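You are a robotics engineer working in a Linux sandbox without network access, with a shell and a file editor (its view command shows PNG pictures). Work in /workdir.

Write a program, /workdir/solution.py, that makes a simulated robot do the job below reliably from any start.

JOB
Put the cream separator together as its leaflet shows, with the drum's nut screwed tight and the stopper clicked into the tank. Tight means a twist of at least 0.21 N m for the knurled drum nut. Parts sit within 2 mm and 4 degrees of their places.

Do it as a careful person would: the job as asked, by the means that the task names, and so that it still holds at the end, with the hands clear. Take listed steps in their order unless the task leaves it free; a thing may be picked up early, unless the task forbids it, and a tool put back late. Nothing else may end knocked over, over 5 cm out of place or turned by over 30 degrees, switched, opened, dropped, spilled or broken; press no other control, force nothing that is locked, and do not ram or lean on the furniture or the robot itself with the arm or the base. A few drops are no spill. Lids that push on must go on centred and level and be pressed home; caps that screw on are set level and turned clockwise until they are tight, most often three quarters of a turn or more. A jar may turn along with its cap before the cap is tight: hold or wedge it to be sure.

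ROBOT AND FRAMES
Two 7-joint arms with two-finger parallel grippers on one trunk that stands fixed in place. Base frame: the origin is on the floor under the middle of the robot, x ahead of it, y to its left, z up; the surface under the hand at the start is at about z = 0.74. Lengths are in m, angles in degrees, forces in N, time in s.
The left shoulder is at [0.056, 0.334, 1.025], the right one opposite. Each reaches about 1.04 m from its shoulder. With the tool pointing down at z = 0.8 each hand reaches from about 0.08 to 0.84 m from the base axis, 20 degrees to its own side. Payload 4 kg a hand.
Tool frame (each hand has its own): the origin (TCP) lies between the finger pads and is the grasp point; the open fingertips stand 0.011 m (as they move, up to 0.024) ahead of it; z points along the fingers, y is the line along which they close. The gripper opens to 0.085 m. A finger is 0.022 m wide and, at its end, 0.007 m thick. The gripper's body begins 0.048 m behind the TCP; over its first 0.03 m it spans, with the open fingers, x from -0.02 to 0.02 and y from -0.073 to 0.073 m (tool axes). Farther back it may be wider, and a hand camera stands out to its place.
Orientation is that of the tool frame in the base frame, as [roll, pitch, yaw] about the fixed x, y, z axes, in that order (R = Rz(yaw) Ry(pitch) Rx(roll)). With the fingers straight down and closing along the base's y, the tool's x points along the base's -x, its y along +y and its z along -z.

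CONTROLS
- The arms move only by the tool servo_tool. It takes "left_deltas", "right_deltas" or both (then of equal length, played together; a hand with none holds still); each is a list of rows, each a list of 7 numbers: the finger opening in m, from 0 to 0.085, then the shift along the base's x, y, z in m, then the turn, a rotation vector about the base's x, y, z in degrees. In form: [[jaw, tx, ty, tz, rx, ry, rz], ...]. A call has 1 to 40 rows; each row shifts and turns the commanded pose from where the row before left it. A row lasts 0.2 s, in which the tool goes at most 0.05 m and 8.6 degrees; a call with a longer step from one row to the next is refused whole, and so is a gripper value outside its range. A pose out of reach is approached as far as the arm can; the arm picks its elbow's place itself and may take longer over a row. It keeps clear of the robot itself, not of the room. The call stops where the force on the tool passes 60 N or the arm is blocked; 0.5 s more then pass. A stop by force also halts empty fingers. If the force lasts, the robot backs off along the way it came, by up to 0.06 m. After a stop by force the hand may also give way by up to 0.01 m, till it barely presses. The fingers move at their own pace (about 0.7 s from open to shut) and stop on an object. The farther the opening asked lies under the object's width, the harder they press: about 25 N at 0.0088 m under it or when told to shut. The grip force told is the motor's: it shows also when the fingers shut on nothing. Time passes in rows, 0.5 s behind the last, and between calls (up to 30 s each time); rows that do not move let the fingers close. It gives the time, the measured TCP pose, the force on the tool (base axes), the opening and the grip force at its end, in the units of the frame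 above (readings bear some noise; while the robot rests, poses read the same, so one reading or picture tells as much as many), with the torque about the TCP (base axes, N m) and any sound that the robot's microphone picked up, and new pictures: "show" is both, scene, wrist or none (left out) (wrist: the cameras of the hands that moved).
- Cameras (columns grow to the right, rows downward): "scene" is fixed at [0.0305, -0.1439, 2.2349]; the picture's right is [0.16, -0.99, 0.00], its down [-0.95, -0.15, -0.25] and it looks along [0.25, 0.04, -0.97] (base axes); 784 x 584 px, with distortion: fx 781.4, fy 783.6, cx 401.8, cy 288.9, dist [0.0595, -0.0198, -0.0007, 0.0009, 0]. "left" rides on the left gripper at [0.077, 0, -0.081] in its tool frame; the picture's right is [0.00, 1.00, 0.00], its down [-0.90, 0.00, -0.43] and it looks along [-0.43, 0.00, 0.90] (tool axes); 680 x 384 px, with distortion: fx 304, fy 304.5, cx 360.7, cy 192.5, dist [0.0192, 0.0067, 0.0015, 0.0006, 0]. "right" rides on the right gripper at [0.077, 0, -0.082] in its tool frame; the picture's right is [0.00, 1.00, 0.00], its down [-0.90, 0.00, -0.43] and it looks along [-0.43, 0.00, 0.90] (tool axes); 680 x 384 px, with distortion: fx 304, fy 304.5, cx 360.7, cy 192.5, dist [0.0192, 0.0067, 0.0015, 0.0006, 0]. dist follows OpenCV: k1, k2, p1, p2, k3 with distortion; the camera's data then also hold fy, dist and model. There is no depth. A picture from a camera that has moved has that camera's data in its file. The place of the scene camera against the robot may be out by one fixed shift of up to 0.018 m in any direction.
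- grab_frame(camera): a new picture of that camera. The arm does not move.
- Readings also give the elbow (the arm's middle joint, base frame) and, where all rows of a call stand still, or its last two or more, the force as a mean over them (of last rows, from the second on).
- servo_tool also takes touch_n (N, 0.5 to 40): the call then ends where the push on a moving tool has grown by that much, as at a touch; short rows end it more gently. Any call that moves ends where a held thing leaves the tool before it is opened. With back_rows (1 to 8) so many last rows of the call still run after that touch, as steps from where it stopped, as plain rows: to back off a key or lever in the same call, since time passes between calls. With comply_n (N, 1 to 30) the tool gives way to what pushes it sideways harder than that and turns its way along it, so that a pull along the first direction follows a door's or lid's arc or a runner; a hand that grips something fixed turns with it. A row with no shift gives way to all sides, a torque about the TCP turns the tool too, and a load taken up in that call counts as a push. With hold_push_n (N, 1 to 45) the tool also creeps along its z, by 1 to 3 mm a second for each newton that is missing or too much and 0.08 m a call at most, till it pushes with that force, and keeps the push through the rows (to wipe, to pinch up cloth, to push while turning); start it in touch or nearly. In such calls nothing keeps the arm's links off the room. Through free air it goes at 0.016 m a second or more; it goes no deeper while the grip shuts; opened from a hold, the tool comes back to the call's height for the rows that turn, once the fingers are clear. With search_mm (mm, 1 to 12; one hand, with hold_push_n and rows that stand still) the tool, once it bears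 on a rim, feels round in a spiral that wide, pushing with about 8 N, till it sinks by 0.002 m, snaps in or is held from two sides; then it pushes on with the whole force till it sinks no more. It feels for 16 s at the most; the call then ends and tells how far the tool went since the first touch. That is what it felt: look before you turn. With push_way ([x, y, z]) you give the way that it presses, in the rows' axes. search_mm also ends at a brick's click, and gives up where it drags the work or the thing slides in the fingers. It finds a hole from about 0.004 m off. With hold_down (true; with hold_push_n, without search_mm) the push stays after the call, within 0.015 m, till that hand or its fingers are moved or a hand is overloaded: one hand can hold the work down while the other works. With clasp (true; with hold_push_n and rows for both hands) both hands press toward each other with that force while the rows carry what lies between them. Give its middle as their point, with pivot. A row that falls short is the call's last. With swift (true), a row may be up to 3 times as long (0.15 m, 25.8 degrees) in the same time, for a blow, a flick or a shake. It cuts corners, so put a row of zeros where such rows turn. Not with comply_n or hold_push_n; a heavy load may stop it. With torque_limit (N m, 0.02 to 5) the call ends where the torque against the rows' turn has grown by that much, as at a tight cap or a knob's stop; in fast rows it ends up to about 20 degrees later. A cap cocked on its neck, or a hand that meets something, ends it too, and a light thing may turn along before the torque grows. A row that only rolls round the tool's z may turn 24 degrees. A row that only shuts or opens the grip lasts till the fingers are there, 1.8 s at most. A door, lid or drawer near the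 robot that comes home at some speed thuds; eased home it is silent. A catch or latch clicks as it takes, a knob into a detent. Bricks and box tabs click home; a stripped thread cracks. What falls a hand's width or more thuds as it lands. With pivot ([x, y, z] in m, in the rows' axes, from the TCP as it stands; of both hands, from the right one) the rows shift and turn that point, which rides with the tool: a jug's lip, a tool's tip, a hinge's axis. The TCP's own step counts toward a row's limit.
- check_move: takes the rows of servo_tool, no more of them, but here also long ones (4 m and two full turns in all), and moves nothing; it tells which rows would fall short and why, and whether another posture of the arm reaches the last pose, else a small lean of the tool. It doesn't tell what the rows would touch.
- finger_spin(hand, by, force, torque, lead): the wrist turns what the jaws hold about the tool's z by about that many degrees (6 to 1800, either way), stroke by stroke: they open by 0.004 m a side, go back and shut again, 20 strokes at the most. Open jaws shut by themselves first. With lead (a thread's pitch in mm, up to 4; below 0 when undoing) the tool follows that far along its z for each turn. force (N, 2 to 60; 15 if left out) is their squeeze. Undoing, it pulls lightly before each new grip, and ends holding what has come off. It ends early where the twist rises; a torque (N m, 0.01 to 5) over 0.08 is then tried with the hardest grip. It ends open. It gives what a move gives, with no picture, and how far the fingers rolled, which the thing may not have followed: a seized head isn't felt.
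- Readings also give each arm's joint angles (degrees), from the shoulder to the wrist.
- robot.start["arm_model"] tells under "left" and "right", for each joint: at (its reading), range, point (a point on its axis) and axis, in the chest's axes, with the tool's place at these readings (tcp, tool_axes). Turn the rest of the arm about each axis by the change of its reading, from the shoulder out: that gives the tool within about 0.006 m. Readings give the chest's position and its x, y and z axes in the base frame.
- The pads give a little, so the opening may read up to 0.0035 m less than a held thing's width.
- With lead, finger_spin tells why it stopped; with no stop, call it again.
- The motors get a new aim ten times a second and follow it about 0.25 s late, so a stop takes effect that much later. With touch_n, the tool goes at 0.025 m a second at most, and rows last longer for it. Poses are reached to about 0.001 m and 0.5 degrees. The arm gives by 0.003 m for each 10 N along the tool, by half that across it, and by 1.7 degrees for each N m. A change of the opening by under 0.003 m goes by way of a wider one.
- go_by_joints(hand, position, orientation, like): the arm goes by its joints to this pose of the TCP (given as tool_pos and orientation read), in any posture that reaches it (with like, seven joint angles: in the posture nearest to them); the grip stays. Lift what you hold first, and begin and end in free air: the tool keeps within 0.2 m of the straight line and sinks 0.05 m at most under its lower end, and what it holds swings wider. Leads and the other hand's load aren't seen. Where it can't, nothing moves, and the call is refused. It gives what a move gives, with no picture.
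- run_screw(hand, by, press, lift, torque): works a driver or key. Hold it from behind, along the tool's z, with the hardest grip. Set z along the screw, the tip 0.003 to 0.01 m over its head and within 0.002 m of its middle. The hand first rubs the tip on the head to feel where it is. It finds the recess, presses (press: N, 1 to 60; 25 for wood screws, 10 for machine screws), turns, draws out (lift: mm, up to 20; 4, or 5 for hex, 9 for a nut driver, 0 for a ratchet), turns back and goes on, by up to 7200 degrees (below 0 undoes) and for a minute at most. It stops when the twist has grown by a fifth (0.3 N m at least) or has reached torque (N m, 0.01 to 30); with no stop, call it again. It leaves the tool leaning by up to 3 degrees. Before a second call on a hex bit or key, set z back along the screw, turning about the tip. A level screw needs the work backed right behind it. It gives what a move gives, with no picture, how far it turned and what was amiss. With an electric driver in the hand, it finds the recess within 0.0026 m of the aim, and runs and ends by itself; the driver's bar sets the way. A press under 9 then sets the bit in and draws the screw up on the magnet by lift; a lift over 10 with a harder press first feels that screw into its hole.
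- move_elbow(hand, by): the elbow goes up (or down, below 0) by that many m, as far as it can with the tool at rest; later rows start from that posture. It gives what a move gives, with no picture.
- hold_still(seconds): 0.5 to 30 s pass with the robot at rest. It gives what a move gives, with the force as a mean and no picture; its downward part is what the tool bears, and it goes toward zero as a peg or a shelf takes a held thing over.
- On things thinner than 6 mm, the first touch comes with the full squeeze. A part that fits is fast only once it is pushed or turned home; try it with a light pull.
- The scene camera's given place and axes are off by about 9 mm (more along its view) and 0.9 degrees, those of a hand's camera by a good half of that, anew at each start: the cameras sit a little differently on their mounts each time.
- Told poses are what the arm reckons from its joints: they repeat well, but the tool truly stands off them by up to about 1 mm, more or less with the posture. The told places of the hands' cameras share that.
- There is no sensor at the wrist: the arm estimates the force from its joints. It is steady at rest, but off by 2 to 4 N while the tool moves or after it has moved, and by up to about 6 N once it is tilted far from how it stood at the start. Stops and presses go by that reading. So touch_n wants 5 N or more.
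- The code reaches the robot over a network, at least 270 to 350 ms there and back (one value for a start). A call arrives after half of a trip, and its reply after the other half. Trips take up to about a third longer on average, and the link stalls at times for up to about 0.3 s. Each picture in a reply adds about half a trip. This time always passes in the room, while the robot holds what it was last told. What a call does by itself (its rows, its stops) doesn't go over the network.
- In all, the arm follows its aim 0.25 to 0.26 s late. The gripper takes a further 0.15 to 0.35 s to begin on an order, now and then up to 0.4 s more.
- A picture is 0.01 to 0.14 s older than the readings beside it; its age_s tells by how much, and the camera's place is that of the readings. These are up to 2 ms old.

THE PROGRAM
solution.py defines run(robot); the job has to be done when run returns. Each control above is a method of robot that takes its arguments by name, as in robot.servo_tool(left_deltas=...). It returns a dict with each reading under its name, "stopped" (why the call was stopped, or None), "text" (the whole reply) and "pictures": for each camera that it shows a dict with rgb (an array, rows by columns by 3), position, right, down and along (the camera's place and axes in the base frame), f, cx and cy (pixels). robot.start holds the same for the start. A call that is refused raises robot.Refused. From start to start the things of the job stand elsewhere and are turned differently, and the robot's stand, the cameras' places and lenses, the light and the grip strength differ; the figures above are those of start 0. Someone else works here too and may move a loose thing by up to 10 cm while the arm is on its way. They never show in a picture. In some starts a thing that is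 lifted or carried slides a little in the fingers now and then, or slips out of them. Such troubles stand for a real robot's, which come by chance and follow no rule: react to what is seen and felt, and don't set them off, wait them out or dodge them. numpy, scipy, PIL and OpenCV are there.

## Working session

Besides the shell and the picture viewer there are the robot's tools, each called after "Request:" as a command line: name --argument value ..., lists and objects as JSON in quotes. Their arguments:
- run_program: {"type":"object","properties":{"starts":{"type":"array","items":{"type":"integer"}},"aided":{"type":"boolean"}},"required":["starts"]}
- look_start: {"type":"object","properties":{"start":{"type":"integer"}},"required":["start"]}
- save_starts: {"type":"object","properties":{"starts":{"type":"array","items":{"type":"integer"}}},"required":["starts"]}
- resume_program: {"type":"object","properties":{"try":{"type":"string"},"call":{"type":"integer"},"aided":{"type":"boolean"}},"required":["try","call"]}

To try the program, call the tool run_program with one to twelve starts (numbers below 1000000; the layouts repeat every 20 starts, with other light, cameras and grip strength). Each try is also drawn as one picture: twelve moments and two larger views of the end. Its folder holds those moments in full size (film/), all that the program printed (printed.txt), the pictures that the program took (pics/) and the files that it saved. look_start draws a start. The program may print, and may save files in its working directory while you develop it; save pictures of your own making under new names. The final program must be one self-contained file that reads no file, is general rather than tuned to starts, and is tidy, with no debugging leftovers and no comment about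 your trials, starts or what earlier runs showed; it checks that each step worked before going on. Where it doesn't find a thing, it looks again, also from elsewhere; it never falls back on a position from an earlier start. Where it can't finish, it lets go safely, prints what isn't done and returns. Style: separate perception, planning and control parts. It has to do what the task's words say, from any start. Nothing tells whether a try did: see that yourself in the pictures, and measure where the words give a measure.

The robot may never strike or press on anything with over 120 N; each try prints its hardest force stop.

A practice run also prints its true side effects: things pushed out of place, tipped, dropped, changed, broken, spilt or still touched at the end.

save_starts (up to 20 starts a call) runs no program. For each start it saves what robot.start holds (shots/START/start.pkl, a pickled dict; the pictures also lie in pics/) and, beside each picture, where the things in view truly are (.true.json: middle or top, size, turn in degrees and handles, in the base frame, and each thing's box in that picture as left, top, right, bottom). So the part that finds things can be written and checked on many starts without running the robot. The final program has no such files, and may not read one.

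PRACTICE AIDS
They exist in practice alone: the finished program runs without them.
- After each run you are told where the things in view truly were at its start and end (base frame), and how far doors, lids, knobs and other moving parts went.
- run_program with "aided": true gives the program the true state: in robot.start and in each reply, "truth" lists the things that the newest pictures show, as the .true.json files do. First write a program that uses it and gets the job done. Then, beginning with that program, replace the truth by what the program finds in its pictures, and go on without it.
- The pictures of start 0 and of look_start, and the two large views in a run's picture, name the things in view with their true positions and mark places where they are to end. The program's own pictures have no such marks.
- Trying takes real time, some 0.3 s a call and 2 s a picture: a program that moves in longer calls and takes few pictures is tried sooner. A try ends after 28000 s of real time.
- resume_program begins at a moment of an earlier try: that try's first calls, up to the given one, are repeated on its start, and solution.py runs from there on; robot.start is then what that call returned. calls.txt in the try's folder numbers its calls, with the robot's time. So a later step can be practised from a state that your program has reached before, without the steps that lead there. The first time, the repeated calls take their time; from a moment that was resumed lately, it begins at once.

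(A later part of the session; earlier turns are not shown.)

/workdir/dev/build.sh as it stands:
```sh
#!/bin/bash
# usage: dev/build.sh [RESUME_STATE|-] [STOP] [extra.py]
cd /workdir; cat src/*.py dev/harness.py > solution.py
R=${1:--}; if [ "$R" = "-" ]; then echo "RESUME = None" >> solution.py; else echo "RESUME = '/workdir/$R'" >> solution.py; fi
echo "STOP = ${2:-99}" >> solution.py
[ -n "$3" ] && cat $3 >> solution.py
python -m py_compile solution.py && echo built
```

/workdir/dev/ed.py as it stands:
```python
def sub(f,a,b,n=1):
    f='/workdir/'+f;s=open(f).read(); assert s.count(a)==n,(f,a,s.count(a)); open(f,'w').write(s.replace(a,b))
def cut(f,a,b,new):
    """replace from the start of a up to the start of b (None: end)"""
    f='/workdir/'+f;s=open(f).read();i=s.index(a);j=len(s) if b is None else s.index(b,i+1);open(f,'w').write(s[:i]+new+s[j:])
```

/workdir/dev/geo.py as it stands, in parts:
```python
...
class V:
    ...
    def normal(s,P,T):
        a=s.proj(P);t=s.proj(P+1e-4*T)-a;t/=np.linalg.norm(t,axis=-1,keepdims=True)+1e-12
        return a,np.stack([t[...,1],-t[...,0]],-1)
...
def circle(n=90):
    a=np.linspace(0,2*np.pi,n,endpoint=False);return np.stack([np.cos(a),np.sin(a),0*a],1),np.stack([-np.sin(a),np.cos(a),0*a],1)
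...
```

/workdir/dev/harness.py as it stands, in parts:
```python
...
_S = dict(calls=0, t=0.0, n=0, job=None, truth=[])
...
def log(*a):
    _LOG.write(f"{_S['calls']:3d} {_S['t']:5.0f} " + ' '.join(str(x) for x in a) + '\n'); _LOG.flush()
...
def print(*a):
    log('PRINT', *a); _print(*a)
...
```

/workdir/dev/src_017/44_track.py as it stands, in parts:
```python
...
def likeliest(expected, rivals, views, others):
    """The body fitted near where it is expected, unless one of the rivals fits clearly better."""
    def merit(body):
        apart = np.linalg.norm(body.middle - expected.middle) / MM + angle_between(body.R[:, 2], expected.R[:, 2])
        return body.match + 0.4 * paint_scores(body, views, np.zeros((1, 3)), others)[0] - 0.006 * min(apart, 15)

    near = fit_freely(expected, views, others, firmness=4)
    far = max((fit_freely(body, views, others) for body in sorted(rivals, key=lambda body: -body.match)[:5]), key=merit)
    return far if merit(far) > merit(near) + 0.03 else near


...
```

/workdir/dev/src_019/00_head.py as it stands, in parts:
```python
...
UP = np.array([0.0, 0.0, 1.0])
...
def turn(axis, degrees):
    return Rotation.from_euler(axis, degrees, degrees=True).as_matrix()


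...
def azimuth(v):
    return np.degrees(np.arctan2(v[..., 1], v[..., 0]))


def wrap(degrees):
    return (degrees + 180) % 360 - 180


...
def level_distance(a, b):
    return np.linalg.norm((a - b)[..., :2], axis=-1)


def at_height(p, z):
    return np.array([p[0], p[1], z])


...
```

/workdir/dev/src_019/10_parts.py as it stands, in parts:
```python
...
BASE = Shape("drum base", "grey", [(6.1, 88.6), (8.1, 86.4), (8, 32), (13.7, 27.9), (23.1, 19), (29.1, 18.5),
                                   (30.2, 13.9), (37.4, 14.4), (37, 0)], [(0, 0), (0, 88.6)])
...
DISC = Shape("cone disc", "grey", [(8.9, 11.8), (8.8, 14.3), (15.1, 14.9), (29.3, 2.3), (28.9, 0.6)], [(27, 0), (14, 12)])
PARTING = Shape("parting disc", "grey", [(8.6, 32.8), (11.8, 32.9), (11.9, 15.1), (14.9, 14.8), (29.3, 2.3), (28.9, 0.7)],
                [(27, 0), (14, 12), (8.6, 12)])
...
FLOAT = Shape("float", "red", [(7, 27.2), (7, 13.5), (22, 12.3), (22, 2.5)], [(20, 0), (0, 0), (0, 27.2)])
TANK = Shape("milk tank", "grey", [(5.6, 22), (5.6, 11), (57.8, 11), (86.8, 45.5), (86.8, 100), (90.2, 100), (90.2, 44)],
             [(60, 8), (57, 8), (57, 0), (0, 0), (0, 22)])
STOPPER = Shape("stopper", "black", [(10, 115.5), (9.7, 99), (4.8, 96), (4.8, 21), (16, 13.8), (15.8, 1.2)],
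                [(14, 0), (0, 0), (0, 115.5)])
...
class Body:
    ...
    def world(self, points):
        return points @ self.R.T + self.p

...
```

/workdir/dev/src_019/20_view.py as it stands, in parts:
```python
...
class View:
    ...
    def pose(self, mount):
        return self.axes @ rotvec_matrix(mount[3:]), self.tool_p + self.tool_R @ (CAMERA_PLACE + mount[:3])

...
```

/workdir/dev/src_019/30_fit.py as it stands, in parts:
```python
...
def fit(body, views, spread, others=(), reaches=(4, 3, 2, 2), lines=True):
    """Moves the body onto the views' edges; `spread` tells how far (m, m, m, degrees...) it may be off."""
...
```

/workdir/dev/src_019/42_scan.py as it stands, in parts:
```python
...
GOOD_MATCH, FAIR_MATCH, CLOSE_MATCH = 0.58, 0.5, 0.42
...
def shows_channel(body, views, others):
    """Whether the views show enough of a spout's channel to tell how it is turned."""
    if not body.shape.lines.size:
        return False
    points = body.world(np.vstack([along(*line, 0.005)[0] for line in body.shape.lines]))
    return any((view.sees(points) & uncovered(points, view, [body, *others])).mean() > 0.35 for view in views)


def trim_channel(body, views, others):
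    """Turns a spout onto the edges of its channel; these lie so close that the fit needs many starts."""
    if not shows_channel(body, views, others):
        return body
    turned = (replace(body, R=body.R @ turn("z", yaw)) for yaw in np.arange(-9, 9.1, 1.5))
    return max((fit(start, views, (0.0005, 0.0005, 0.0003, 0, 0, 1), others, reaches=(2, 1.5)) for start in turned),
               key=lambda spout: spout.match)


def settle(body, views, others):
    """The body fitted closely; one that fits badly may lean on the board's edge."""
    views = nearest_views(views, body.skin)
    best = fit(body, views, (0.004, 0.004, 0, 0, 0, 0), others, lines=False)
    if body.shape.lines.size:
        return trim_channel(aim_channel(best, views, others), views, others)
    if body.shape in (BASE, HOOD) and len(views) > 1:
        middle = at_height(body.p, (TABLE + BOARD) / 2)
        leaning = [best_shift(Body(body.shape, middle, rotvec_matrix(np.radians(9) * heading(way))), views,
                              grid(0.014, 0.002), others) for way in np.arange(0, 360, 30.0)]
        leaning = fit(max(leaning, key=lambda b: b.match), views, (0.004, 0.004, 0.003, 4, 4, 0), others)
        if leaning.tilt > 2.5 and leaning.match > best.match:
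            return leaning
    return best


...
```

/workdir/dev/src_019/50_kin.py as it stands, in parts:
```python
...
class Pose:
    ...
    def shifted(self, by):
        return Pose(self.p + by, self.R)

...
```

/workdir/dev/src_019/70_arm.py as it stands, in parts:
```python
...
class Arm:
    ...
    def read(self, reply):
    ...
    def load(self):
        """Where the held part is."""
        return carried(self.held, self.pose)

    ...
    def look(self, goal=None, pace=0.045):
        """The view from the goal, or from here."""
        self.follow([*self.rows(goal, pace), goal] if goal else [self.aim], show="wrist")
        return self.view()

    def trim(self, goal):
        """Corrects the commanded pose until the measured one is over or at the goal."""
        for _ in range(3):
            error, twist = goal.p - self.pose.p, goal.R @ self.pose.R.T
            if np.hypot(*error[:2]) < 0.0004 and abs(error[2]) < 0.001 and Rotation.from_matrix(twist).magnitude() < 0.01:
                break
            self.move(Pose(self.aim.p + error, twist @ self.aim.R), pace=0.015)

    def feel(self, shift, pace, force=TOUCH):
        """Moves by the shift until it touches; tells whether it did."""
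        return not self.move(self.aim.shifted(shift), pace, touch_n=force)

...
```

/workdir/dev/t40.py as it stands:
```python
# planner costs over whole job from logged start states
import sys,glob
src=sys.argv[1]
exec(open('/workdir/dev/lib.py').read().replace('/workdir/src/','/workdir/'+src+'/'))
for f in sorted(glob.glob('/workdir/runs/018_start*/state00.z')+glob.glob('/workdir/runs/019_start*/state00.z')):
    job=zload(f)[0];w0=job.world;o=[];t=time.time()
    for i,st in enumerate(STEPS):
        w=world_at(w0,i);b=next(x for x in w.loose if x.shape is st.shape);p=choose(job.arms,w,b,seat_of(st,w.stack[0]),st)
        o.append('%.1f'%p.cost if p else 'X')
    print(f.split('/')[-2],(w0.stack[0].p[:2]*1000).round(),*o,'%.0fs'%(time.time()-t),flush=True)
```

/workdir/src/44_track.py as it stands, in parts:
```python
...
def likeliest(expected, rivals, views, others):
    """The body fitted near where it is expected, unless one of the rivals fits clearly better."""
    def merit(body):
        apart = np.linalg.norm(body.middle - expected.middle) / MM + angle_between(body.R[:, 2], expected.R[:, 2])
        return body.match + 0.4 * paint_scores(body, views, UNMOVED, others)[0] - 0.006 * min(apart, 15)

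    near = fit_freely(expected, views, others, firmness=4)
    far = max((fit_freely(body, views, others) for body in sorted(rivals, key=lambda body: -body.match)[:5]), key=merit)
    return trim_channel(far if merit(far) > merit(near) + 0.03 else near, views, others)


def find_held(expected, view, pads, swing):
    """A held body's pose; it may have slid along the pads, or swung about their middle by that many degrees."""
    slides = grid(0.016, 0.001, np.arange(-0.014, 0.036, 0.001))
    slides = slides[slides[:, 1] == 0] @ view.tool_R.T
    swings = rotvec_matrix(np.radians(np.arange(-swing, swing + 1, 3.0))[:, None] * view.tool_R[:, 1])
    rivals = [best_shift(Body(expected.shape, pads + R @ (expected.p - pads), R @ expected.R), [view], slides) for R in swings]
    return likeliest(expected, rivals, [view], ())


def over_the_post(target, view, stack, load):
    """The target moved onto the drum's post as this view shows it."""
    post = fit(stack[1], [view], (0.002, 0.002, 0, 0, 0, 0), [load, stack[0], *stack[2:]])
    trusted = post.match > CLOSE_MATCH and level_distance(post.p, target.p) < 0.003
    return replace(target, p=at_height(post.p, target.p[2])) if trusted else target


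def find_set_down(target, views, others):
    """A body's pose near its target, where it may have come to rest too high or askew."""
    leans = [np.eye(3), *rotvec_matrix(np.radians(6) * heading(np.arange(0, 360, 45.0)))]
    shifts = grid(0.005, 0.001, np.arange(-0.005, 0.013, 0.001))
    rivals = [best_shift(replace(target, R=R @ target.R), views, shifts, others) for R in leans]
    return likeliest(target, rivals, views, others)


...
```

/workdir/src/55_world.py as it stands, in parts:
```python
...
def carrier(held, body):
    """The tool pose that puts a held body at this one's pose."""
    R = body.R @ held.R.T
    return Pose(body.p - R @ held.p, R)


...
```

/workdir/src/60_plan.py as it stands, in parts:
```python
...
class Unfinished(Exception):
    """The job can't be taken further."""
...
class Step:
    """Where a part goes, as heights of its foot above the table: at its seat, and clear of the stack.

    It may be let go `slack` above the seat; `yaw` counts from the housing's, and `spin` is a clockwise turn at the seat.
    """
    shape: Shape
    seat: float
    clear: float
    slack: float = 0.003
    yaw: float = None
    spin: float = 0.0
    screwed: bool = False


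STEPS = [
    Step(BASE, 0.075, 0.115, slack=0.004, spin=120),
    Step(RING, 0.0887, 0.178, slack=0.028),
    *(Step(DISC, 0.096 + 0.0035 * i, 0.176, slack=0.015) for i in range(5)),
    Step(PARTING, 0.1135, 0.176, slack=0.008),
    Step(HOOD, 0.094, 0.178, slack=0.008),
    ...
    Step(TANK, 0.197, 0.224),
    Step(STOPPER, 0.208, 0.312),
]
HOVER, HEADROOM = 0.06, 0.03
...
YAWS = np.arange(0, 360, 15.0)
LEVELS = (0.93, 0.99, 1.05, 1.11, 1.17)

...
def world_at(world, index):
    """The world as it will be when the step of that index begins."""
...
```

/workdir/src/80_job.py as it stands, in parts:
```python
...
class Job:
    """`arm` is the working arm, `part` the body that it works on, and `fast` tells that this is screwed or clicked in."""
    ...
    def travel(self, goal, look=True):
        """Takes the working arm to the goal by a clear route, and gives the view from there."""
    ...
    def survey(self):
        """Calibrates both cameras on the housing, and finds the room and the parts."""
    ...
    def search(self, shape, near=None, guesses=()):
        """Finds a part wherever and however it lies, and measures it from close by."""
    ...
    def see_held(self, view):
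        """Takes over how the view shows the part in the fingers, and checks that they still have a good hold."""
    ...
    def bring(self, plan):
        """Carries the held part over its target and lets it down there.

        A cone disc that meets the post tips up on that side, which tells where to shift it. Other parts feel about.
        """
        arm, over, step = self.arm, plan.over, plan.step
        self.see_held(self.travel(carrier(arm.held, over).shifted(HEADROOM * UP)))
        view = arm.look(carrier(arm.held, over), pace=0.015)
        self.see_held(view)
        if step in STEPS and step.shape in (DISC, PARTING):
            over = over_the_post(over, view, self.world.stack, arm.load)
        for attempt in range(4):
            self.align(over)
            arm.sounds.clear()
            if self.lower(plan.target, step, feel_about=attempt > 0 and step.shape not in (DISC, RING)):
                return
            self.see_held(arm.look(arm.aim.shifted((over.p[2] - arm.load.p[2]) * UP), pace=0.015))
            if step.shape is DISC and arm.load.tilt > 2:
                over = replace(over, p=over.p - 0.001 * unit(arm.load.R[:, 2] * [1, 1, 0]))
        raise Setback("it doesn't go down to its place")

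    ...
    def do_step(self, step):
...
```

```bash
cd /workdir; export OMP_NUM_THREADS=1 OPENBLAS_NUM_THREADS=1; python - <<'E'
exec(open('dev/ed.py').read())
cut('src/42_scan.py','def trim_channel','def settle','''def trim_channel(body, views, others, lead=0.0):
    """Turns a spout onto the close-lying edges of its channel, if one turn matches better than the rest by that lead."""
    if not shows_channel(body, views, others):
        return body
    turned = (replace(body, R=body.R @ turn("z", yaw)) for yaw in np.arange(-9, 9.1, 1.5))
    fits = [fit(start, views, (0.0005, 0.0005, 0.0003, 0, 0, 1), others, reaches=(2, 1.5)) for start in turned]
    best = max(fits, key=lambda spout: spout.match)
    clear = all(spout.match <= best.match - lead for spout in fits if abs(wrap(spout.yaw - best.yaw)) > 1)
    return best if clear else body


''')
sub('src/44_track.py','return trim_channel(far if merit(far) > merit(near) + 0.03 else near, views, others)','return far if merit(far) > merit(near) + 0.03 else near')
sub('src/44_track.py','return likeliest(expected, rivals, [view], ())','return trim_channel(likeliest(expected, rivals, [view], ()), [view], (), lead=0.025)')
sub('src/44_track.py','return likeliest(target, rivals, views, others)','return trim_channel(likeliest(target, rivals, views, others), views, others)')
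cut('src/44_track.py','def over_the_post','def find_set_down','''def over_the_post(target, view, bearer, others):
    """The target moved onto the post or pin in the middle of the bearer, as this view shows it."""
    post = fit(bearer, [view], (0.002, 0.002, 0, 0, 0, 0), others)
    trusted = post.match > CLOSE_MATCH and level_distance(post.p, target.p) < 0.004
    return replace(target, p=at_height(post.p, target.p[2])) if trusted else target


''')
sub('src/60_plan.py','''    It may be let go `slack` above the seat; `yaw` counts from the housing's, and `spin` is a clockwise turn at the seat.
''','''    It may be let go `slack` above the seat; `yaw` counts from the housing's, and `spin` is a clockwise turn at the seat.
    It is aimed at the post or pin of the part that it goes `onto`.
''')
sub('src/60_plan.py','    screwed: bool = False\n','    screwed: bool = False\n    onto: Shape = None\n')
sub('src/60_plan.py','0.176, slack=0.015) for','0.176, slack=0.015, onto=BASE) for')
sub('src/60_plan.py','Step(PARTING, 0.1135, 0.176, slack=0.008)','Step(PARTING, 0.1135, 0.176, slack=0.008, onto=BASE)')
sub('src/60_plan.py','Step(STOPPER, 0.208, 0.312)','Step(STOPPER, 0.208, 0.236, onto=TANK)')
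sub('src/60_plan.py','1.11, 1.17)','1.11, 1.16, 1.195)')
sub('src/80_job.py','''        if step in STEPS and step.shape in (DISC, PARTING):
            over = over_the_post(over, view, self.world.stack, arm.load)
''','''        if step.onto:
            bearer = next(body for body in self.world.stack if body.shape is step.onto)
            over = over_the_post(over, view, bearer, [arm.load, *(body for body in self.world.stack if body is not bearer)])
''')
E
cat > dev/probe.py <<'E'
def _bring(s, plan):
    if plan.step.shape is not STOPPER or plan.step not in STEPS: return _br(s, plan)
    arm, over = s.arm, plan.over; rng = np.random.default_rng(int(abs(arm.axis[0]) * 1e7))
    s.see_held(s.travel(carrier(arm.held, over).shifted(HEADROOM * UP)))
    tank = s.world.stack[-1]
    for k in range(26):
        view = arm.look(carrier(arm.held, over), pace=0.015); s.see_held(view)
        t = fit(tank, [view], (0.002, 0.002, 0, 0, 0, 0), [arm.load, *s.world.stack[:-1]]); tank = replace(tank, p=t.p)
        off = np.r_[rng.normal(0, 0.0004 + 0.00005 * k, 2), 0]
        arm.trim(carrier(arm.held, replace(over, p=at_height(t.p, over.p[2]) + off)))
        before = arm.load.p - t.p
        touched = arm.feel(-(arm.load.p[2] - plan.target.p[2] - 0.006) * UP, pace=0.003)
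        after = arm.load.p - t.p
        tr = [x['centre'] for x in _S['truth'] if x['name'] == 'milk tank']
        log('PROBE', k, 'tank', (t.p - plan.target.p)[:2] * 1000, 'm%.2f' % t.match, 'before', before[:2] * 1000, 'after', after[:2] * 1000, 'h %.1f' % ((arm.load.p[2] - plan.target.p[2]) * 1000), touched, 'yaw %.0f' % azimuth(arm.pose.R[:, 0]), tr, arm.sounds)
        if arm.sounds: break
    raise Unfinished('probed')
_br = Job.bring; Job.bring = _bring
def _run(robot):
    job = Job(robot); job.survey(); job.world = world_at(job.world, 10)
    try:
        for step in STEPS[10:]: job.do_step(step)
    except (Unfinished, Setback, robot.Refused) as e: print('STOPPED', e)
E
python dev/t40.py src | cut -c1-110; dev/build.sh - 99 dev/probe.py
```

```text
018_start68 [634. -40.] 0.9 1.2 1.2 0.8 1.3 1.3 1.2 1.1 1.3 0.8 1.5 1.7 0.8 1.8 1.0 1.5 22s
018_start69 [635.  10.] 1.0 1.0 1.1 1.0 1.0 1.0 0.9 1.2 1.2 1.4 1.6 X 1.1 1.3 1.3 1.9 21s
018_start70 [484.  11.] 0.7 0.8 2.1 1.6 0.7 1.3 1.1 0.7 0.7 0.9 1.7 1.6 1.4 0.9 0.7 1.7 15s
018_start71 [534.  10.] 0.9 0.8 1.6 2.0 0.8 0.8 0.8 0.7 0.9 2.1 1.5 1.0 1.0 0.7 0.8 1.4 17s
018_start72 [484.  11.] 1.0 0.7 1.2 1.6 1.1 1.3 2.0 1.1 0.7 0.8 1.7 1.1 1.0 0.7 0.7 1.4 21s
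018_start73 [584.  10.] 0.9 0.8 1.1 0.8 1.0 0.8 0.7 0.7 0.9 0.8 0.8 1.8 0.9 1.0 0.9 1.5 18s
018_start74 [484.  10.] 0.8 0.8 1.2 1.9 1.4 1.1 0.8 0.7 0.9 0.8 0.9 1.1 1.8 0.7 0.7 1.4 25s
018_start75 [534.  10.] 1.1 0.8 1.7 0.8 0.8 1.7 0.8 0.7 0.7 3.0 0.9 1.6 1.4 1.4 0.8 1.4 20s
019_start80 [484. -40.] 0.8 0.8 0.8 1.3 1.5 1.2 1.1 0.7 0.7 0.8 1.8 1.0 0.8 0.7 0.7 1.3 19s
019_start82 [534. -90.] 0.8 0.8 0.8 0.7 1.5 0.8 0.7 0.7 1.0 0.7 1.8 0.8 0.7 1.2 0.7 4.6 18s
019_start84 [484. -39.] 0.7 0.8 1.7 0.7 1.2 1.2 1.2 0.7 0.7 0.7 1.7 1.4 2.1 1.3 0.7 1.8 19s
019_start86 [534.  10.] 0.9 0.8 1.8 1.6 0.8 0.8 0.8 0.7 0.7 0.9 1.5 1.6 1.0 X 0.7 1.4 17s
built
```

```bash
cd /workdir; cat > dev/crash.py <<'E'
_run2 = run
def run(robot):
    _run2(robot); raise RuntimeError('experiment only')
E
cat dev/probe.py dev/crash.py > dev/x.py; dev/build.sh - 99 dev/x.py
```

```text
built
```

Request:
run_program --starts '[88,89,90,91,92,93,94,95]' --aided true

```text
start 88: the program crashed; ended at 512 s after 207 calls; force stops 0; side effects: cs stopper is still touched; picture: runs/022_start88/film.png
truly, at the start (base frame, m): drum base middle [0.526, 0.064, 0.789], turned -2.0 degrees; red sealing ring middle [0.666, 0.342, 0.761], turned -93.0 degrees; cone disc middle [0.476, 0.347, 0.771], turned -93.0 degrees; cone disc middle [0.471, 0.252, 0.771], turned -93.0 degrees; cone disc middle [0.466, 0.157, 0.771], turned -93.0 degrees; cone disc middle [0.566, 0.342, 0.771], turned -93.0 degrees; cone disc middle [0.561, 0.247, 0.771], turned -93.0 degrees; white parting disc middle [0.556, 0.152, 0.781], turned -93.0 degrees; drum hood middle [0.677, 0.159, 0.777], turned 158.0 degrees; blue skim milk spout middle [0.468, -0.26, 0.761], turned -95.0 degrees; yellow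 cream spout middle [0.824, -0.205, 0.762], turned -110.0 degrees; white float chamber middle [0.477, -0.458, 0.761], turned 105.0 degrees; red float middle [0.59, -0.176, 0.754], turned -112.0 degrees; milk tank middle [0.744, -0.425, 0.79], turned -90.0 degrees; knurled drum nut middle [0.432, -0.04, 0.746], turned -11.0 degrees; tank stopper middle [0.605, -0.326, 0.798], turned -107.0 degrees
truly, at the end (base frame, m): drum base middle [0.526, 0.064, 0.789], turned -2.0 degrees; red sealing ring middle [0.666, 0.342, 0.761], turned -93.0 degrees; cone disc middle [0.476, 0.347, 0.771], turned -93.0 degrees; cone disc middle [0.471, 0.252, 0.771], turned -93.0 degrees; cone disc middle [0.466, 0.157, 0.771], turned -93.0 degrees; cone disc middle [0.566, 0.342, 0.771], turned -93.0 degrees; cone disc middle [0.561, 0.247, 0.771], turned -93.0 degrees; white parting disc middle [0.556, 0.152, 0.781], turned -93.0 degrees; drum hood middle [0.677, 0.159, 0.777], turned 158.0 degrees; blue skim milk spout middle [0.608, -0.015, 0.849], turned 135.0 degrees; yellow cream spout middle [0.61, -0.065, 0.885], turned -134.0 degrees; milk tank middle [0.635, -0.039, 0.987], turned -47.0 degrees; knurled drum nut middle [0.432, -0.04, 0.746], turned -11.0 degrees; tank stopper middle [0.637, -0.041, 1.018], turned -77.0 degrees; drying board middle [0.571, 0.247, 0.76], turned -93.0 degrees; separator leaflet middle [0.926, 0.142, 0.873], turned -92.0 degrees
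STOPPED probed
Traceback (most recent call last):
  File "solution.py", line 2073, in run
    _run2(robot); raise RuntimeError('experiment only')
                  ^^^^^^^^^^^^^^^^^^^^^^^^^^^^^^^^^^^^^
RuntimeError: experiment only

start 89: the program crashed; ended at 543 s after 222 calls; force stops 0; side effects: cs stopper is still touched; picture: runs/022_start89/film.png
truly, at the start (base frame, m): drum base middle [0.649, 0.166, 0.793], turned -133.0 degrees; red sealing ring middle [0.628, 0.409, 0.761], turned -90.0 degrees; cone disc middle [0.438, 0.403, 0.771], turned -90.0 degrees; cone disc middle [0.438, 0.308, 0.771], turned -90.0 degrees; cone disc middle [0.439, 0.213, 0.771], turned -90.0 degrees; cone disc middle [0.528, 0.403, 0.771], turned -90.0 degrees; cone disc middle [0.528, 0.308, 0.771], turned -90.0 degrees; white parting disc middle [0.529, 0.213, 0.781], turned -90.0 degrees; drum hood middle [0.628, 0.309, 0.777], turned -90.0 degrees; blue skim milk spout middle [0.472, -0.138, 0.761], turned -70.0 degrees; yellow cream spout middle [0.847, -0.123, 0.762], turned 53.0 degrees; white float chamber middle [0.456, -0.362, 0.761], turned 114.0 degrees; red float middle [0.449, 0.029, 0.754], turned -31.0 degrees; milk tank middle [0.777, -0.364, 0.79], turned 79.0 degrees; knurled drum nut middle [0.542, 0.109, 0.746], turned -121.0 degrees; tank stopper middle [0.606, -0.434, 0.798], turned -127.0 degrees
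truly, at the end (base frame, m): drum base middle [0.649, 0.166, 0.793], turned -133.0 degrees; red sealing ring middle [0.628, 0.409, 0.761], turned -90.0 degrees; cone disc middle [0.438, 0.403, 0.771], turned -90.0 degrees; cone disc middle [0.438, 0.308, 0.771], turned -90.0 degrees; cone disc middle [0.439, 0.213, 0.771], turned -90.0 degrees; cone disc middle [0.528, 0.403, 0.771], turned -90.0 degrees; cone disc middle [0.528, 0.308, 0.771], turned -90.0 degrees; drum hood middle [0.628, 0.309, 0.777], turned -90.0 degrees; blue skim milk spout middle [0.609, 0.035, 0.849], turned 135.0 degrees; yellow cream spout middle [0.609, -0.016, 0.885], turned -135.0 degrees; white float chamber middle [0.635, 0.009, 0.922], turned 175.0 degrees; milk tank middle [0.634, 0.008, 0.987], turned 126.0 degrees; knurled drum nut middle [0.542, 0.109, 0.746], turned -121.0 degrees; tank stopper middle [0.637, 0.01, 1.018], turned -68.0 degrees; drying board middle [0.538, 0.308, 0.76], turned -90.0 degrees; separator leaflet middle [0.887, 0.278, 0.873], turned -72.0 degrees
STOPPED probed
Traceback (most recent call last):
  File "solution.py", line 2073, in run
    _run2(robot); raise RuntimeError('experiment only')
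                  ^^^^^^^^^^^^^^^^^^^^^^^^^^^^^^^^^^^^^
RuntimeError: experiment only

start 90: the program crashed; ended at 748 s after 278 calls; force stops 0; side effects: cs stopper is still touched; picture: runs/022_start90/film.png
truly, at the start (base frame, m): drum base middle [0.525, 0.148, 0.793], turned 143.0 degrees; red sealing ring middle [0.511, 0.361, 0.761], turned -96.0 degrees; cone disc middle [0.322, 0.378, 0.771], turned -96.0 degrees; cone disc middle [0.311, 0.283, 0.771], turned -96.0 degrees; cone disc middle [0.3, 0.189, 0.771], turned -96.0 degrees; cone disc middle [0.411, 0.368, 0.771], turned -96.0 degrees; cone disc middle [0.4, 0.273, 0.771], turned -96.0 degrees; white parting disc middle [0.39, 0.179, 0.781], turned -96.0 degrees; drum hood middle [0.5, 0.262, 0.777], turned -96.0 degrees; blue skim milk spout middle [0.334, -0.206, 0.761], turned -90.0 degrees; yellow cream spout middle [0.716, -0.069, 0.762], turned 19.0 degrees; white float chamber middle [0.329, -0.405, 0.761], turned 144.0 degrees; red float middle [0.565, -0.096, 0.754], turned -88.0 degrees; milk tank middle [0.616, -0.375, 0.79], turned -92.0 degrees; knurled drum nut middle [0.29, -0.012, 0.746], turned -97.0 degrees; tank stopper middle [0.358, -0.043, 0.798], turned -4.0 degrees
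truly, at the end (base frame, m): drum base middle [0.525, 0.148, 0.793], turned 143.0 degrees; red sealing ring middle [0.511, 0.361, 0.761], turned -96.0 degrees; cone disc middle [0.322, 0.378, 0.771], turned -96.0 degrees; cone disc middle [0.311, 0.283, 0.771], turned -96.0 degrees; cone disc middle [0.3, 0.189, 0.771], turned -96.0 degrees; cone disc middle [0.411, 0.368, 0.771], turned -96.0 degrees; cone disc middle [0.4, 0.273, 0.771], turned -96.0 degrees; white parting disc middle [0.39, 0.179, 0.781], turned -96.0 degrees; drum hood middle [0.5, 0.262, 0.777], turned -96.0 degrees; blue skim milk spout middle [0.459, 0.035, 0.849], turned 135.0 degrees; yellow cream spout middle [0.459, -0.016, 0.885], turned -134.0 degrees; white float chamber middle [0.483, 0.009, 0.922], turned -141.0 degrees; red float middle [0.483, 0.01, 0.926], turned -72.0 degrees; milk tank middle [0.484, 0.008, 0.987], turned -31.0 degrees; knurled drum nut middle [0.29, -0.012, 0.746], turned -97.0 degrees; tank stopper middle [0.484, 0.008, 1.012], turned -4.0 degrees
float chamber: there is no clear way for the hand; trying again
float chamber: there is no clear way for the hand; trying again
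float chamber: there is no clear way for the hand; trying again
float chamber: the hand was stopped on its way; trying again
float chamber: the hand was stopped on its way; trying again
STOPPED probed
Traceback (most recent call last):
  File "solution.py", line 2073, in run
    _run2(robot); raise RuntimeError('experiment only')
                  ^^^^^^^^^^^^^^^^^^^^^^^^^^^^^^^^^^^^^
RuntimeError: experiment only

start 91: the program crashed; ended at 526 s after 223 calls; force stops 0; side effects: cs stopper is still touched; picture: runs/022_start91/film.png
truly, at the start (base frame, m): drum base middle [0.551, 0.17, 0.793], turned 79.0 degrees; red sealing ring middle [0.535, 0.38, 0.761], turned -90.0 degrees; cone disc middle [0.345, 0.375, 0.771], turned -90.0 degrees; cone disc middle [0.345, 0.28, 0.771], turned -90.0 degrees; cone disc middle [0.345, 0.185, 0.771], turned -90.0 degrees; cone disc middle [0.435, 0.375, 0.771], turned -90.0 degrees; cone disc middle [0.435, 0.28, 0.771], turned -90.0 degrees; white parting disc middle [0.435, 0.185, 0.781], turned -90.0 degrees; drum hood middle [0.398, 0.467, 0.773], turned -5.0 degrees; blue skim milk spout middle [0.381, -0.185, 0.761], turned -97.0 degrees; yellow cream spout middle [0.538, -0.179, 0.762], turned -93.0 degrees; white float chamber middle [0.413, -0.402, 0.761], turned 14.0 degrees; red float middle [0.362, -0.037, 0.754], turned -104.0 degrees; milk tank middle [0.717, -0.362, 0.79], turned -95.0 degrees; knurled drum nut middle [0.457, -0.045, 0.746], turned -77.0 degrees; tank stopper middle [0.693, -0.201, 0.798], turned 123.0 degrees
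truly, at the end (base frame, m): drum base middle [0.551, 0.17, 0.793], turned 79.0 degrees; red sealing ring middle [0.535, 0.38, 0.761], turned -90.0 degrees; cone disc middle [0.345, 0.375, 0.771], turned -90.0 degrees; cone disc middle [0.345, 0.28, 0.771], turned -90.0 degrees; cone disc middle [0.345, 0.185, 0.771], turned -90.0 degrees; cone disc middle [0.435, 0.375, 0.771], turned -90.0 degrees; cone disc middle [0.435, 0.28, 0.771], turned -90.0 degrees; white parting disc middle [0.435, 0.185, 0.781], turned -90.0 degrees; drum hood middle [0.398, 0.467, 0.773], turned -5.0 degrees; blue skim milk spout middle [0.509, 0.036, 0.849], turned 135.0 degrees; yellow cream spout middle [0.508, -0.015, 0.885], turned -135.0 degrees; white float chamber middle [0.533, 0.012, 0.922], turned 74.0 degrees; milk tank middle [0.533, 0.013, 0.987], turned -48.0 degrees; knurled drum nut middle [0.457, -0.045, 0.746], turned -77.0 degrees; tank stopper middle [0.533, 0.013, 1.014], turned 161.0 degrees; drying board middle [0.445, 0.28, 0.76], turned -90.0 degrees
blue spout: the fingers didn't close on it; trying again
STOPPED probed
Traceback (most recent call last):
  File "solution.py", line 2073, in run
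    _run2(robot); raise RuntimeError('experiment only')
                  ^^^^^^^^^^^^^^^^^^^^^^^^^^^^^^^^^^^^^
RuntimeError: experiment only

start 92: the program crashed; ended at 572 s after 226 calls; force stops 0; side effects: cs stopper is still touched; picture: runs/022_start92/film.png
truly, at the start (base frame, m): drum base middle [0.499, 0.137, 0.791], turned -139.0 degrees; red sealing ring middle [0.506, 0.401, 0.761], turned -96.0 degrees; cone disc middle [0.317, 0.415, 0.771], turned -96.0 degrees; cone disc middle [0.307, 0.321, 0.771], turned -96.0 degrees; cone disc middle [0.297, 0.226, 0.771], turned -96.0 degrees; cone disc middle [0.406, 0.406, 0.771], turned -96.0 degrees; cone disc middle [0.396, 0.312, 0.771], turned -96.0 degrees; white parting disc middle [0.387, 0.217, 0.781], turned -96.0 degrees; drum hood middle [0.533, 0.3, 0.777], turned 103.0 degrees; blue skim milk spout middle [0.309, -0.193, 0.761], turned -88.0 degrees; yellow cream spout middle [0.494, -0.184, 0.762], turned -79.0 degrees; white float chamber middle [0.38, -0.424, 0.761], turned -145.0 degrees; red float middle [0.286, 0.097, 0.754], turned 70.0 degrees; milk tank middle [0.689, -0.215, 0.79], turned 89.0 degrees; knurled drum nut middle [0.377, 0.065, 0.746], turned 99.0 degrees; tank stopper middle [0.634, -0.4, 0.798], turned 135.0 degrees
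truly, at the end (base frame, m): drum base middle [0.499, 0.137, 0.791], turned -139.0 degrees; red sealing ring middle [0.506, 0.401, 0.761], turned -96.0 degrees; cone disc middle [0.317, 0.415, 0.771], turned -96.0 degrees; cone disc middle [0.307, 0.321, 0.771], turned -96.0 degrees; cone disc middle [0.297, 0.226, 0.771], turned -96.0 degrees; cone disc middle [0.406, 0.406, 0.771], turned -96.0 degrees; cone disc middle [0.396, 0.312, 0.771], turned -96.0 degrees; white parting disc middle [0.387, 0.217, 0.781], turned -96.0 degrees; drum hood middle [0.533, 0.3, 0.777], turned 103.0 degrees; blue skim milk spout middle [0.458, 0.035, 0.849], turned 135.0 degrees; yellow cream spout middle [0.459, -0.014, 0.885], turned -136.0 degrees; red float middle [0.485, 0.011, 0.926], turned 54.0 degrees; milk tank middle [0.484, 0.011, 0.987], turned 121.0 degrees; knurled drum nut middle [0.377, 0.065, 0.746], turned 99.0 degrees; tank stopper middle [0.485, 0.014, 1.019], turned 179.0 degrees; drying board middle [0.406, 0.311, 0.76], turned -96.0 degrees
blue spout: it has slid in the fingers; trying again
STOPPED probed
Traceback (most recent call last):
  File "solution.py", line 2073, in run
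    _run2(robot); raise RuntimeError('experiment only')
                  ^^^^^^^^^^^^^^^^^^^^^^^^^^^^^^^^^^^^^
RuntimeError: experiment only

start 93: the program crashed; ended at 518 s after 205 calls; force stops 0; side effects: cs stopper is still touched; picture: runs/022_start93/film.png
truly, at the start (base frame, m): drum base middle [0.623, 0.246, 0.793], turned 63.0 degrees; red sealing ring middle [0.604, 0.372, 0.761], turned -91.0 degrees; cone disc middle [0.414, 0.371, 0.771], turned -91.0 degrees; cone disc middle [0.412, 0.276, 0.771], turned -91.0 degrees; cone disc middle [0.409, 0.181, 0.771], turned -91.0 degrees; cone disc middle [0.504, 0.369, 0.771], turned -91.0 degrees; cone disc middle [0.502, 0.274, 0.771], turned -91.0 degrees; white parting disc middle [0.499, 0.179, 0.781], turned -91.0 degrees; drum hood middle [0.42, 0.474, 0.768], turned -97.0 degrees; blue skim milk spout middle [0.476, -0.193, 0.761], turned 98.0 degrees; yellow cream spout middle [0.803, -0.116, 0.762], turned -119.0 degrees; white float chamber middle [0.47, -0.415, 0.761], turned -52.0 degrees; red float middle [0.356, 0.012, 0.754], turned -3.0 degrees; milk tank middle [0.682, -0.372, 0.79], turned -87.0 degrees; knurled drum nut middle [0.417, 0.08, 0.746], turned 106.0 degrees; tank stopper middle [0.426, -0.034, 0.798], turned -43.0 degrees
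truly, at the end (base frame, m): drum base middle [0.623, 0.246, 0.793], turned 63.0 degrees; red sealing ring middle [0.604, 0.372, 0.761], turned -91.0 degrees; cone disc middle [0.414, 0.371, 0.771], turned -91.0 degrees; cone disc middle [0.412, 0.276, 0.771], turned -91.0 degrees; cone disc middle [0.409, 0.181, 0.771], turned -91.0 degrees; cone disc middle [0.504, 0.369, 0.771], turned -91.0 degrees; cone disc middle [0.502, 0.274, 0.771], turned -91.0 degrees; white parting disc middle [0.499, 0.179, 0.781], turned -91.0 degrees; drum hood middle [0.42, 0.474, 0.768], turned -97.0 degrees; blue skim milk spout middle [0.558, 0.036, 0.849], turned 135.0 degrees; yellow cream spout middle [0.559, -0.015, 0.885], turned -134.0 degrees; white float chamber middle [0.583, 0.009, 0.922], turned 7.0 degrees; milk tank middle [0.582, 0.01, 0.987], turned -44.0 degrees; knurled drum nut middle [0.417, 0.08, 0.746], turned 106.0 degrees; tank stopper middle [0.582, 0.009, 1.011], turned -43.0 degrees; drying board middle [0.512, 0.274, 0.76], turned -91.0 degrees
STOPPED probed
Traceback (most recent call last):
  File "solution.py", line 2073, in run
    _run2(robot); raise RuntimeError('experiment only')
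                  ^^^^^^^^^^^^^^^^^^^^^^^^^^^^^^^^^^^^^
RuntimeError: experiment only

start 94: the program crashed; ended at 507 s after 203 calls; force stops 0; side effects: cs stopper is still touched; picture: runs/022_start94/film.png
truly, at the start (base frame, m): drum base middle [0.539, 0.15, 0.793], turned 65.0 degrees; red sealing ring middle [0.504, 0.38, 0.761], turned -90.0 degrees; cone disc middle [0.314, 0.375, 0.771], turned -90.0 degrees; cone disc middle [0.314, 0.28, 0.771], turned -90.0 degrees; cone disc middle [0.314, 0.185, 0.771], turned -90.0 degrees; cone disc middle [0.404, 0.375, 0.771], turned -90.0 degrees; cone disc middle [0.404, 0.28, 0.771], turned -90.0 degrees; white parting disc middle [0.404, 0.185, 0.781], turned -90.0 degrees; drum hood middle [0.399, 0.477, 0.768], turned 83.0 degrees; blue skim milk spout middle [0.313, -0.175, 0.761], turned 87.0 degrees; yellow cream spout middle [0.508, -0.207, 0.762], turned -72.0 degrees; white float chamber middle [0.306, -0.411, 0.761], turned 85.0 degrees; red float middle [0.329, -0.007, 0.754], turned -148.0 degrees; milk tank middle [0.723, -0.182, 0.79], turned 103.0 degrees; knurled drum nut middle [0.358, 0.079, 0.746], turned 155.0 degrees; tank stopper middle [0.449, -0.407, 0.798], turned -14.0 degrees
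truly, at the end (base frame, m): drum base middle [0.539, 0.15, 0.793], turned 65.0 degrees; red sealing ring middle [0.504, 0.38, 0.761], turned -90.0 degrees; cone disc middle [0.314, 0.375, 0.771], turned -90.0 degrees; cone disc middle [0.314, 0.28, 0.771], turned -90.0 degrees; cone disc middle [0.314, 0.185, 0.771], turned -90.0 degrees; cone disc middle [0.404, 0.375, 0.771], turned -90.0 degrees; cone disc middle [0.404, 0.28, 0.771], turned -90.0 degrees; white parting disc middle [0.404, 0.185, 0.781], turned -90.0 degrees; drum hood middle [0.399, 0.477, 0.768], turned 83.0 degrees; blue skim milk spout middle [0.459, 0.035, 0.849], turned 134.0 degrees; yellow cream spout middle [0.458, -0.015, 0.885], turned -135.0 degrees; white float chamber middle [0.482, 0.011, 0.922], turned 115.0 degrees; red float middle [0.482, 0.011, 0.926], turned -133.0 degrees; milk tank middle [0.482, 0.012, 0.987], turned 132.0 degrees; knurled drum nut middle [0.358, 0.079, 0.746], turned 155.0 degrees; tank stopper middle [0.484, 0.011, 1.018], turned 47.0 degrees
STOPPED probed
Traceback (most recent call last):
  File "solution.py", line 2073, in run
    _run2(robot); raise RuntimeError('experiment only')
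                  ^^^^^^^^^^^^^^^^^^^^^^^^^^^^^^^^^^^^^
RuntimeError: experiment only

start 95: the program crashed; ended at 508 s after 219 calls; force stops 0; side effects: cs stopper is still touched; picture: runs/022_start95/film.png
truly, at the start (base frame, m): drum base middle [0.605, 0.112, 0.789], turned -178.0 degrees; red sealing ring middle [0.554, 0.38, 0.761], turned -90.0 degrees; cone disc middle [0.364, 0.375, 0.771], turned -90.0 degrees; cone disc middle [0.364, 0.28, 0.771], turned -90.0 degrees; cone disc middle [0.364, 0.185, 0.771], turned -90.0 degrees; cone disc middle [0.454, 0.375, 0.771], turned -90.0 degrees; cone disc middle [0.454, 0.28, 0.771], turned -90.0 degrees; white parting disc middle [0.454, 0.185, 0.781], turned -90.0 degrees; drum hood middle [0.554, 0.28, 0.777], turned -90.0 degrees; blue skim milk spout middle [0.375, -0.11, 0.761], turned 67.0 degrees; yellow cream spout middle [0.722, -0.148, 0.762], turned 105.0 degrees; white float chamber middle [0.355, -0.35, 0.761], turned 56.0 degrees; red float middle [0.4, 0.081, 0.754], turned -114.0 degrees; milk tank middle [0.644, -0.375, 0.79], turned -90.0 degrees; knurled drum nut middle [0.584, -0.073, 0.746], turned -178.0 degrees; tank stopper middle [0.513, -0.316, 0.798], turned -56.0 degrees
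truly, at the end (base frame, m): drum base middle [0.605, 0.112, 0.789], turned -178.0 degrees; red sealing ring middle [0.554, 0.38, 0.761], turned -90.0 degrees; cone disc middle [0.364, 0.375, 0.771], turned -90.0 degrees; cone disc middle [0.364, 0.28, 0.771], turned -90.0 degrees; cone disc middle [0.364, 0.185, 0.771], turned -90.0 degrees; cone disc middle [0.454, 0.375, 0.771], turned -90.0 degrees; cone disc middle [0.454, 0.28, 0.771], turned -90.0 degrees; white parting disc middle [0.454, 0.185, 0.781], turned -90.0 degrees; drum hood middle [0.554, 0.28, 0.777], turned -90.0 degrees; blue skim milk spout middle [0.509, 0.036, 0.849], turned 135.0 degrees; yellow cream spout middle [0.509, -0.015, 0.885], turned -135.0 degrees; red float middle [0.534, 0.009, 0.926], turned -129.0 degrees; milk tank middle [0.533, 0.009, 0.987], turned -44.0 degrees; knurled drum nut middle [0.584, -0.073, 0.746], turned -178.0 degrees; tank stopper middle [0.528, 0.004, 1.018], turned -26.0 degrees; drying board middle [0.464, 0.28, 0.76], turned -90.0 degrees
STOPPED probed
Traceback (most recent call last):
  File "solution.py", line 2073, in run
    _run2(robot); raise RuntimeError('experiment only')
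                  ^^^^^^^^^^^^^^^^^^^^^^^^^^^^^^^^^^^^^
RuntimeError: experiment only
```

```bash
cd /workdir; python - <<'E'
import re,glob,numpy as np,cv2
np.set_printoptions(precision=1,suppress=True,linewidth=200)
ims=[]
for f in sorted(glob.glob('runs/022_*/log.txt')):
    im=np.full((320,320,3),255,'uint8');S=45
    for r in (1,2,3): cv2.circle(im,(160,160),r*S,(200,200,200),1)
    seq='';T=[]
    for l in open(f):
        m=re.search(r'PROBE (\d+) tank \[(.*?)\] m([\d.]+) before \[(.*?)\] after \[(.*?)\] h ([\d.-]+) (\w+) yaw (-?\d+) (.*)',l)
        if not m: continue
        t,b,a=(np.array(m[i].split(),float) for i in (2,4,5));h=float(m[6]);T.append(t)
        col=(0,160,0) if h<9 else (0,0,255)
        px=lambda p:(int(160+p[0]*S),int(160-p[1]*S))
        cv2.line(im,px(b),px(a),col,1);cv2.circle(im,px(a),4,col,-1);seq+=('o' if h<9 else 'X')+('!' if 'heard' in m[9] else '')
        yaw=float(m[8])
    cv2.arrowedLine(im,(290,290),(int(290+25*np.cos(np.radians(yaw))),int(290-25*np.sin(np.radians(yaw)))),(255,0,0),2)
    cv2.putText(im,f[14:16],(4,16),0,.5,(0,0,0),1);ims.append(im);print(f[14:16],seq,'tank seen',T[0],T[1],T[5],T[10],T[-1],m and m[3])
cv2.imwrite('v/m.png',np.vstack([np.hstack(ims[:4]),np.hstack(ims[4:])]))
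E
grep PROBE runs/022_start91/log.txt | head -12 | cut -c1-170
```

```text
88 oooooooooooooooooXXoXoXoXX tank seen [-0.1 -0.4] [-0.2 -0.3] [-0.3 -0.5] [-0.3 -0.1] [0.6 0.7] None
89 oXoXXooXXoXoXXoXXXoXXooXXX tank seen [1.  0.5] [0.5 0.7] [0.7 0.1] [ 0.3 -0.1] [ 0.7 -1.5] None
90 oooXoooooooooXXoXoXoXoXooo tank seen [-0.5 -0.4] [-0.9  0. ] [-1.1 -0.2] [-1.4 -1. ] [-1.  -0.7] None
91 oooooooooXooooXXXXooooooXo tank seen [0.7 0.1] [0.3 0.3] [0.1 0.7] [0.9 1.6] [-0.4  2.4] None
92 oooooooooooXooXXXooXXooXXX tank seen [-0.  -0.3] [ 0.4 -0.1] [1.1 1. ] [2.1 0.8] [0.3 1.3] None
93 ooooooooooooooXooooooXXooo tank seen [-0.5  0.4] [-0.3  0.8] [0.5 1. ] [-0.3 -0.9] [-1.9 -0.5] None
94 ooooooooooooXoooXooXoXooXX tank seen [0.9 0.9] [0.7 1.5] [0.4 1.1] [0.3 2.3] [-1.8  2.6] None
95 ooooooooXXooooXXoXXoXXXXXX tank seen [-0.9  0.1] [-0.9 -0.2] [-0.7 -0.3] [-0.5 -0.8] [-0.5 -0.9] None
122   358 PROBE 0 tank [0.7 0.1] m0.66 before [-0.6 -0.1] after [-0.6 -0.3] h 6.4 False yaw 60 [[0.534, 0.01, 0.987]] []
125   363 PROBE 1 tank [0.3 0.3] m0.68 before [-0.6 -0.4] after [-0.8 -0.5] h 5.6 False yaw 60 [[0.534, 0.01, 0.987]] []
130   371 PROBE 2 tank [0.3 0.4] m0.67 before [-0.3  0.1] after [-0.3 -0.1] h 5.7 False yaw 60 [[0.534, 0.01, 0.987]] []
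135   379 PROBE 3 tank [0.6 0. ] m0.67 before [-0.3  0.8] after [-0.6  0.7] h 6.3 False yaw 60 [[0.534, 0.011, 0.987]] []
139   385 PROBE 4 tank [0.  0.8] m0.69 before [-0.3 -0.6] after [-0.1 -0.7] h 6.3 False yaw 60 [[0.534, 0.011, 0.987]] []
142   391 PROBE 5 tank [0.1 0.7] m0.69 before [ 1.1 -0.6] after [ 0.8 -0. ] h 5.9 False yaw 60 [[0.535, 0.011, 0.987]] []
147   398 PROBE 6 tank [0.8 1. ] m0.70 before [ 0.1 -0.1] after [-0.4 -0.5] h 5.2 False yaw 60 [[0.535, 0.011, 0.987]] []
150   404 PROBE 7 tank [1. 1.] m0.67 before [-0.4  0.7] after [0.  0.7] h 6.2 False yaw 60 [[0.535, 0.012, 0.987]] []
153   410 PROBE 8 tank [1.  1.7] m0.65 before [-0.6 -0. ] after [-0.3  0.1] h 6.3 False yaw 60 [[0.535, 0.012, 0.987]] []
158   418 PROBE 9 tank [1.1 1.6] m0.67 before [-0.4  1. ] after [-1.4  1.7] h 11.4 True yaw 60 [[0.535, 0.012, 0.987]] []
163   425 PROBE 10 tank [0.9 1.6] m0.68 before [ 0.7 -0.8] after [ 0.1 -0.1] h 5.9 False yaw 60 [[0.535, 0.012, 0.987]] []
168   433 PROBE 11 tank [1.  1.7] m0.69 before [-2.1 -1.4] after [-1.7 -2.2] h 5.8 False yaw 60 [[0.534, 0.01, 0.987]] []
```

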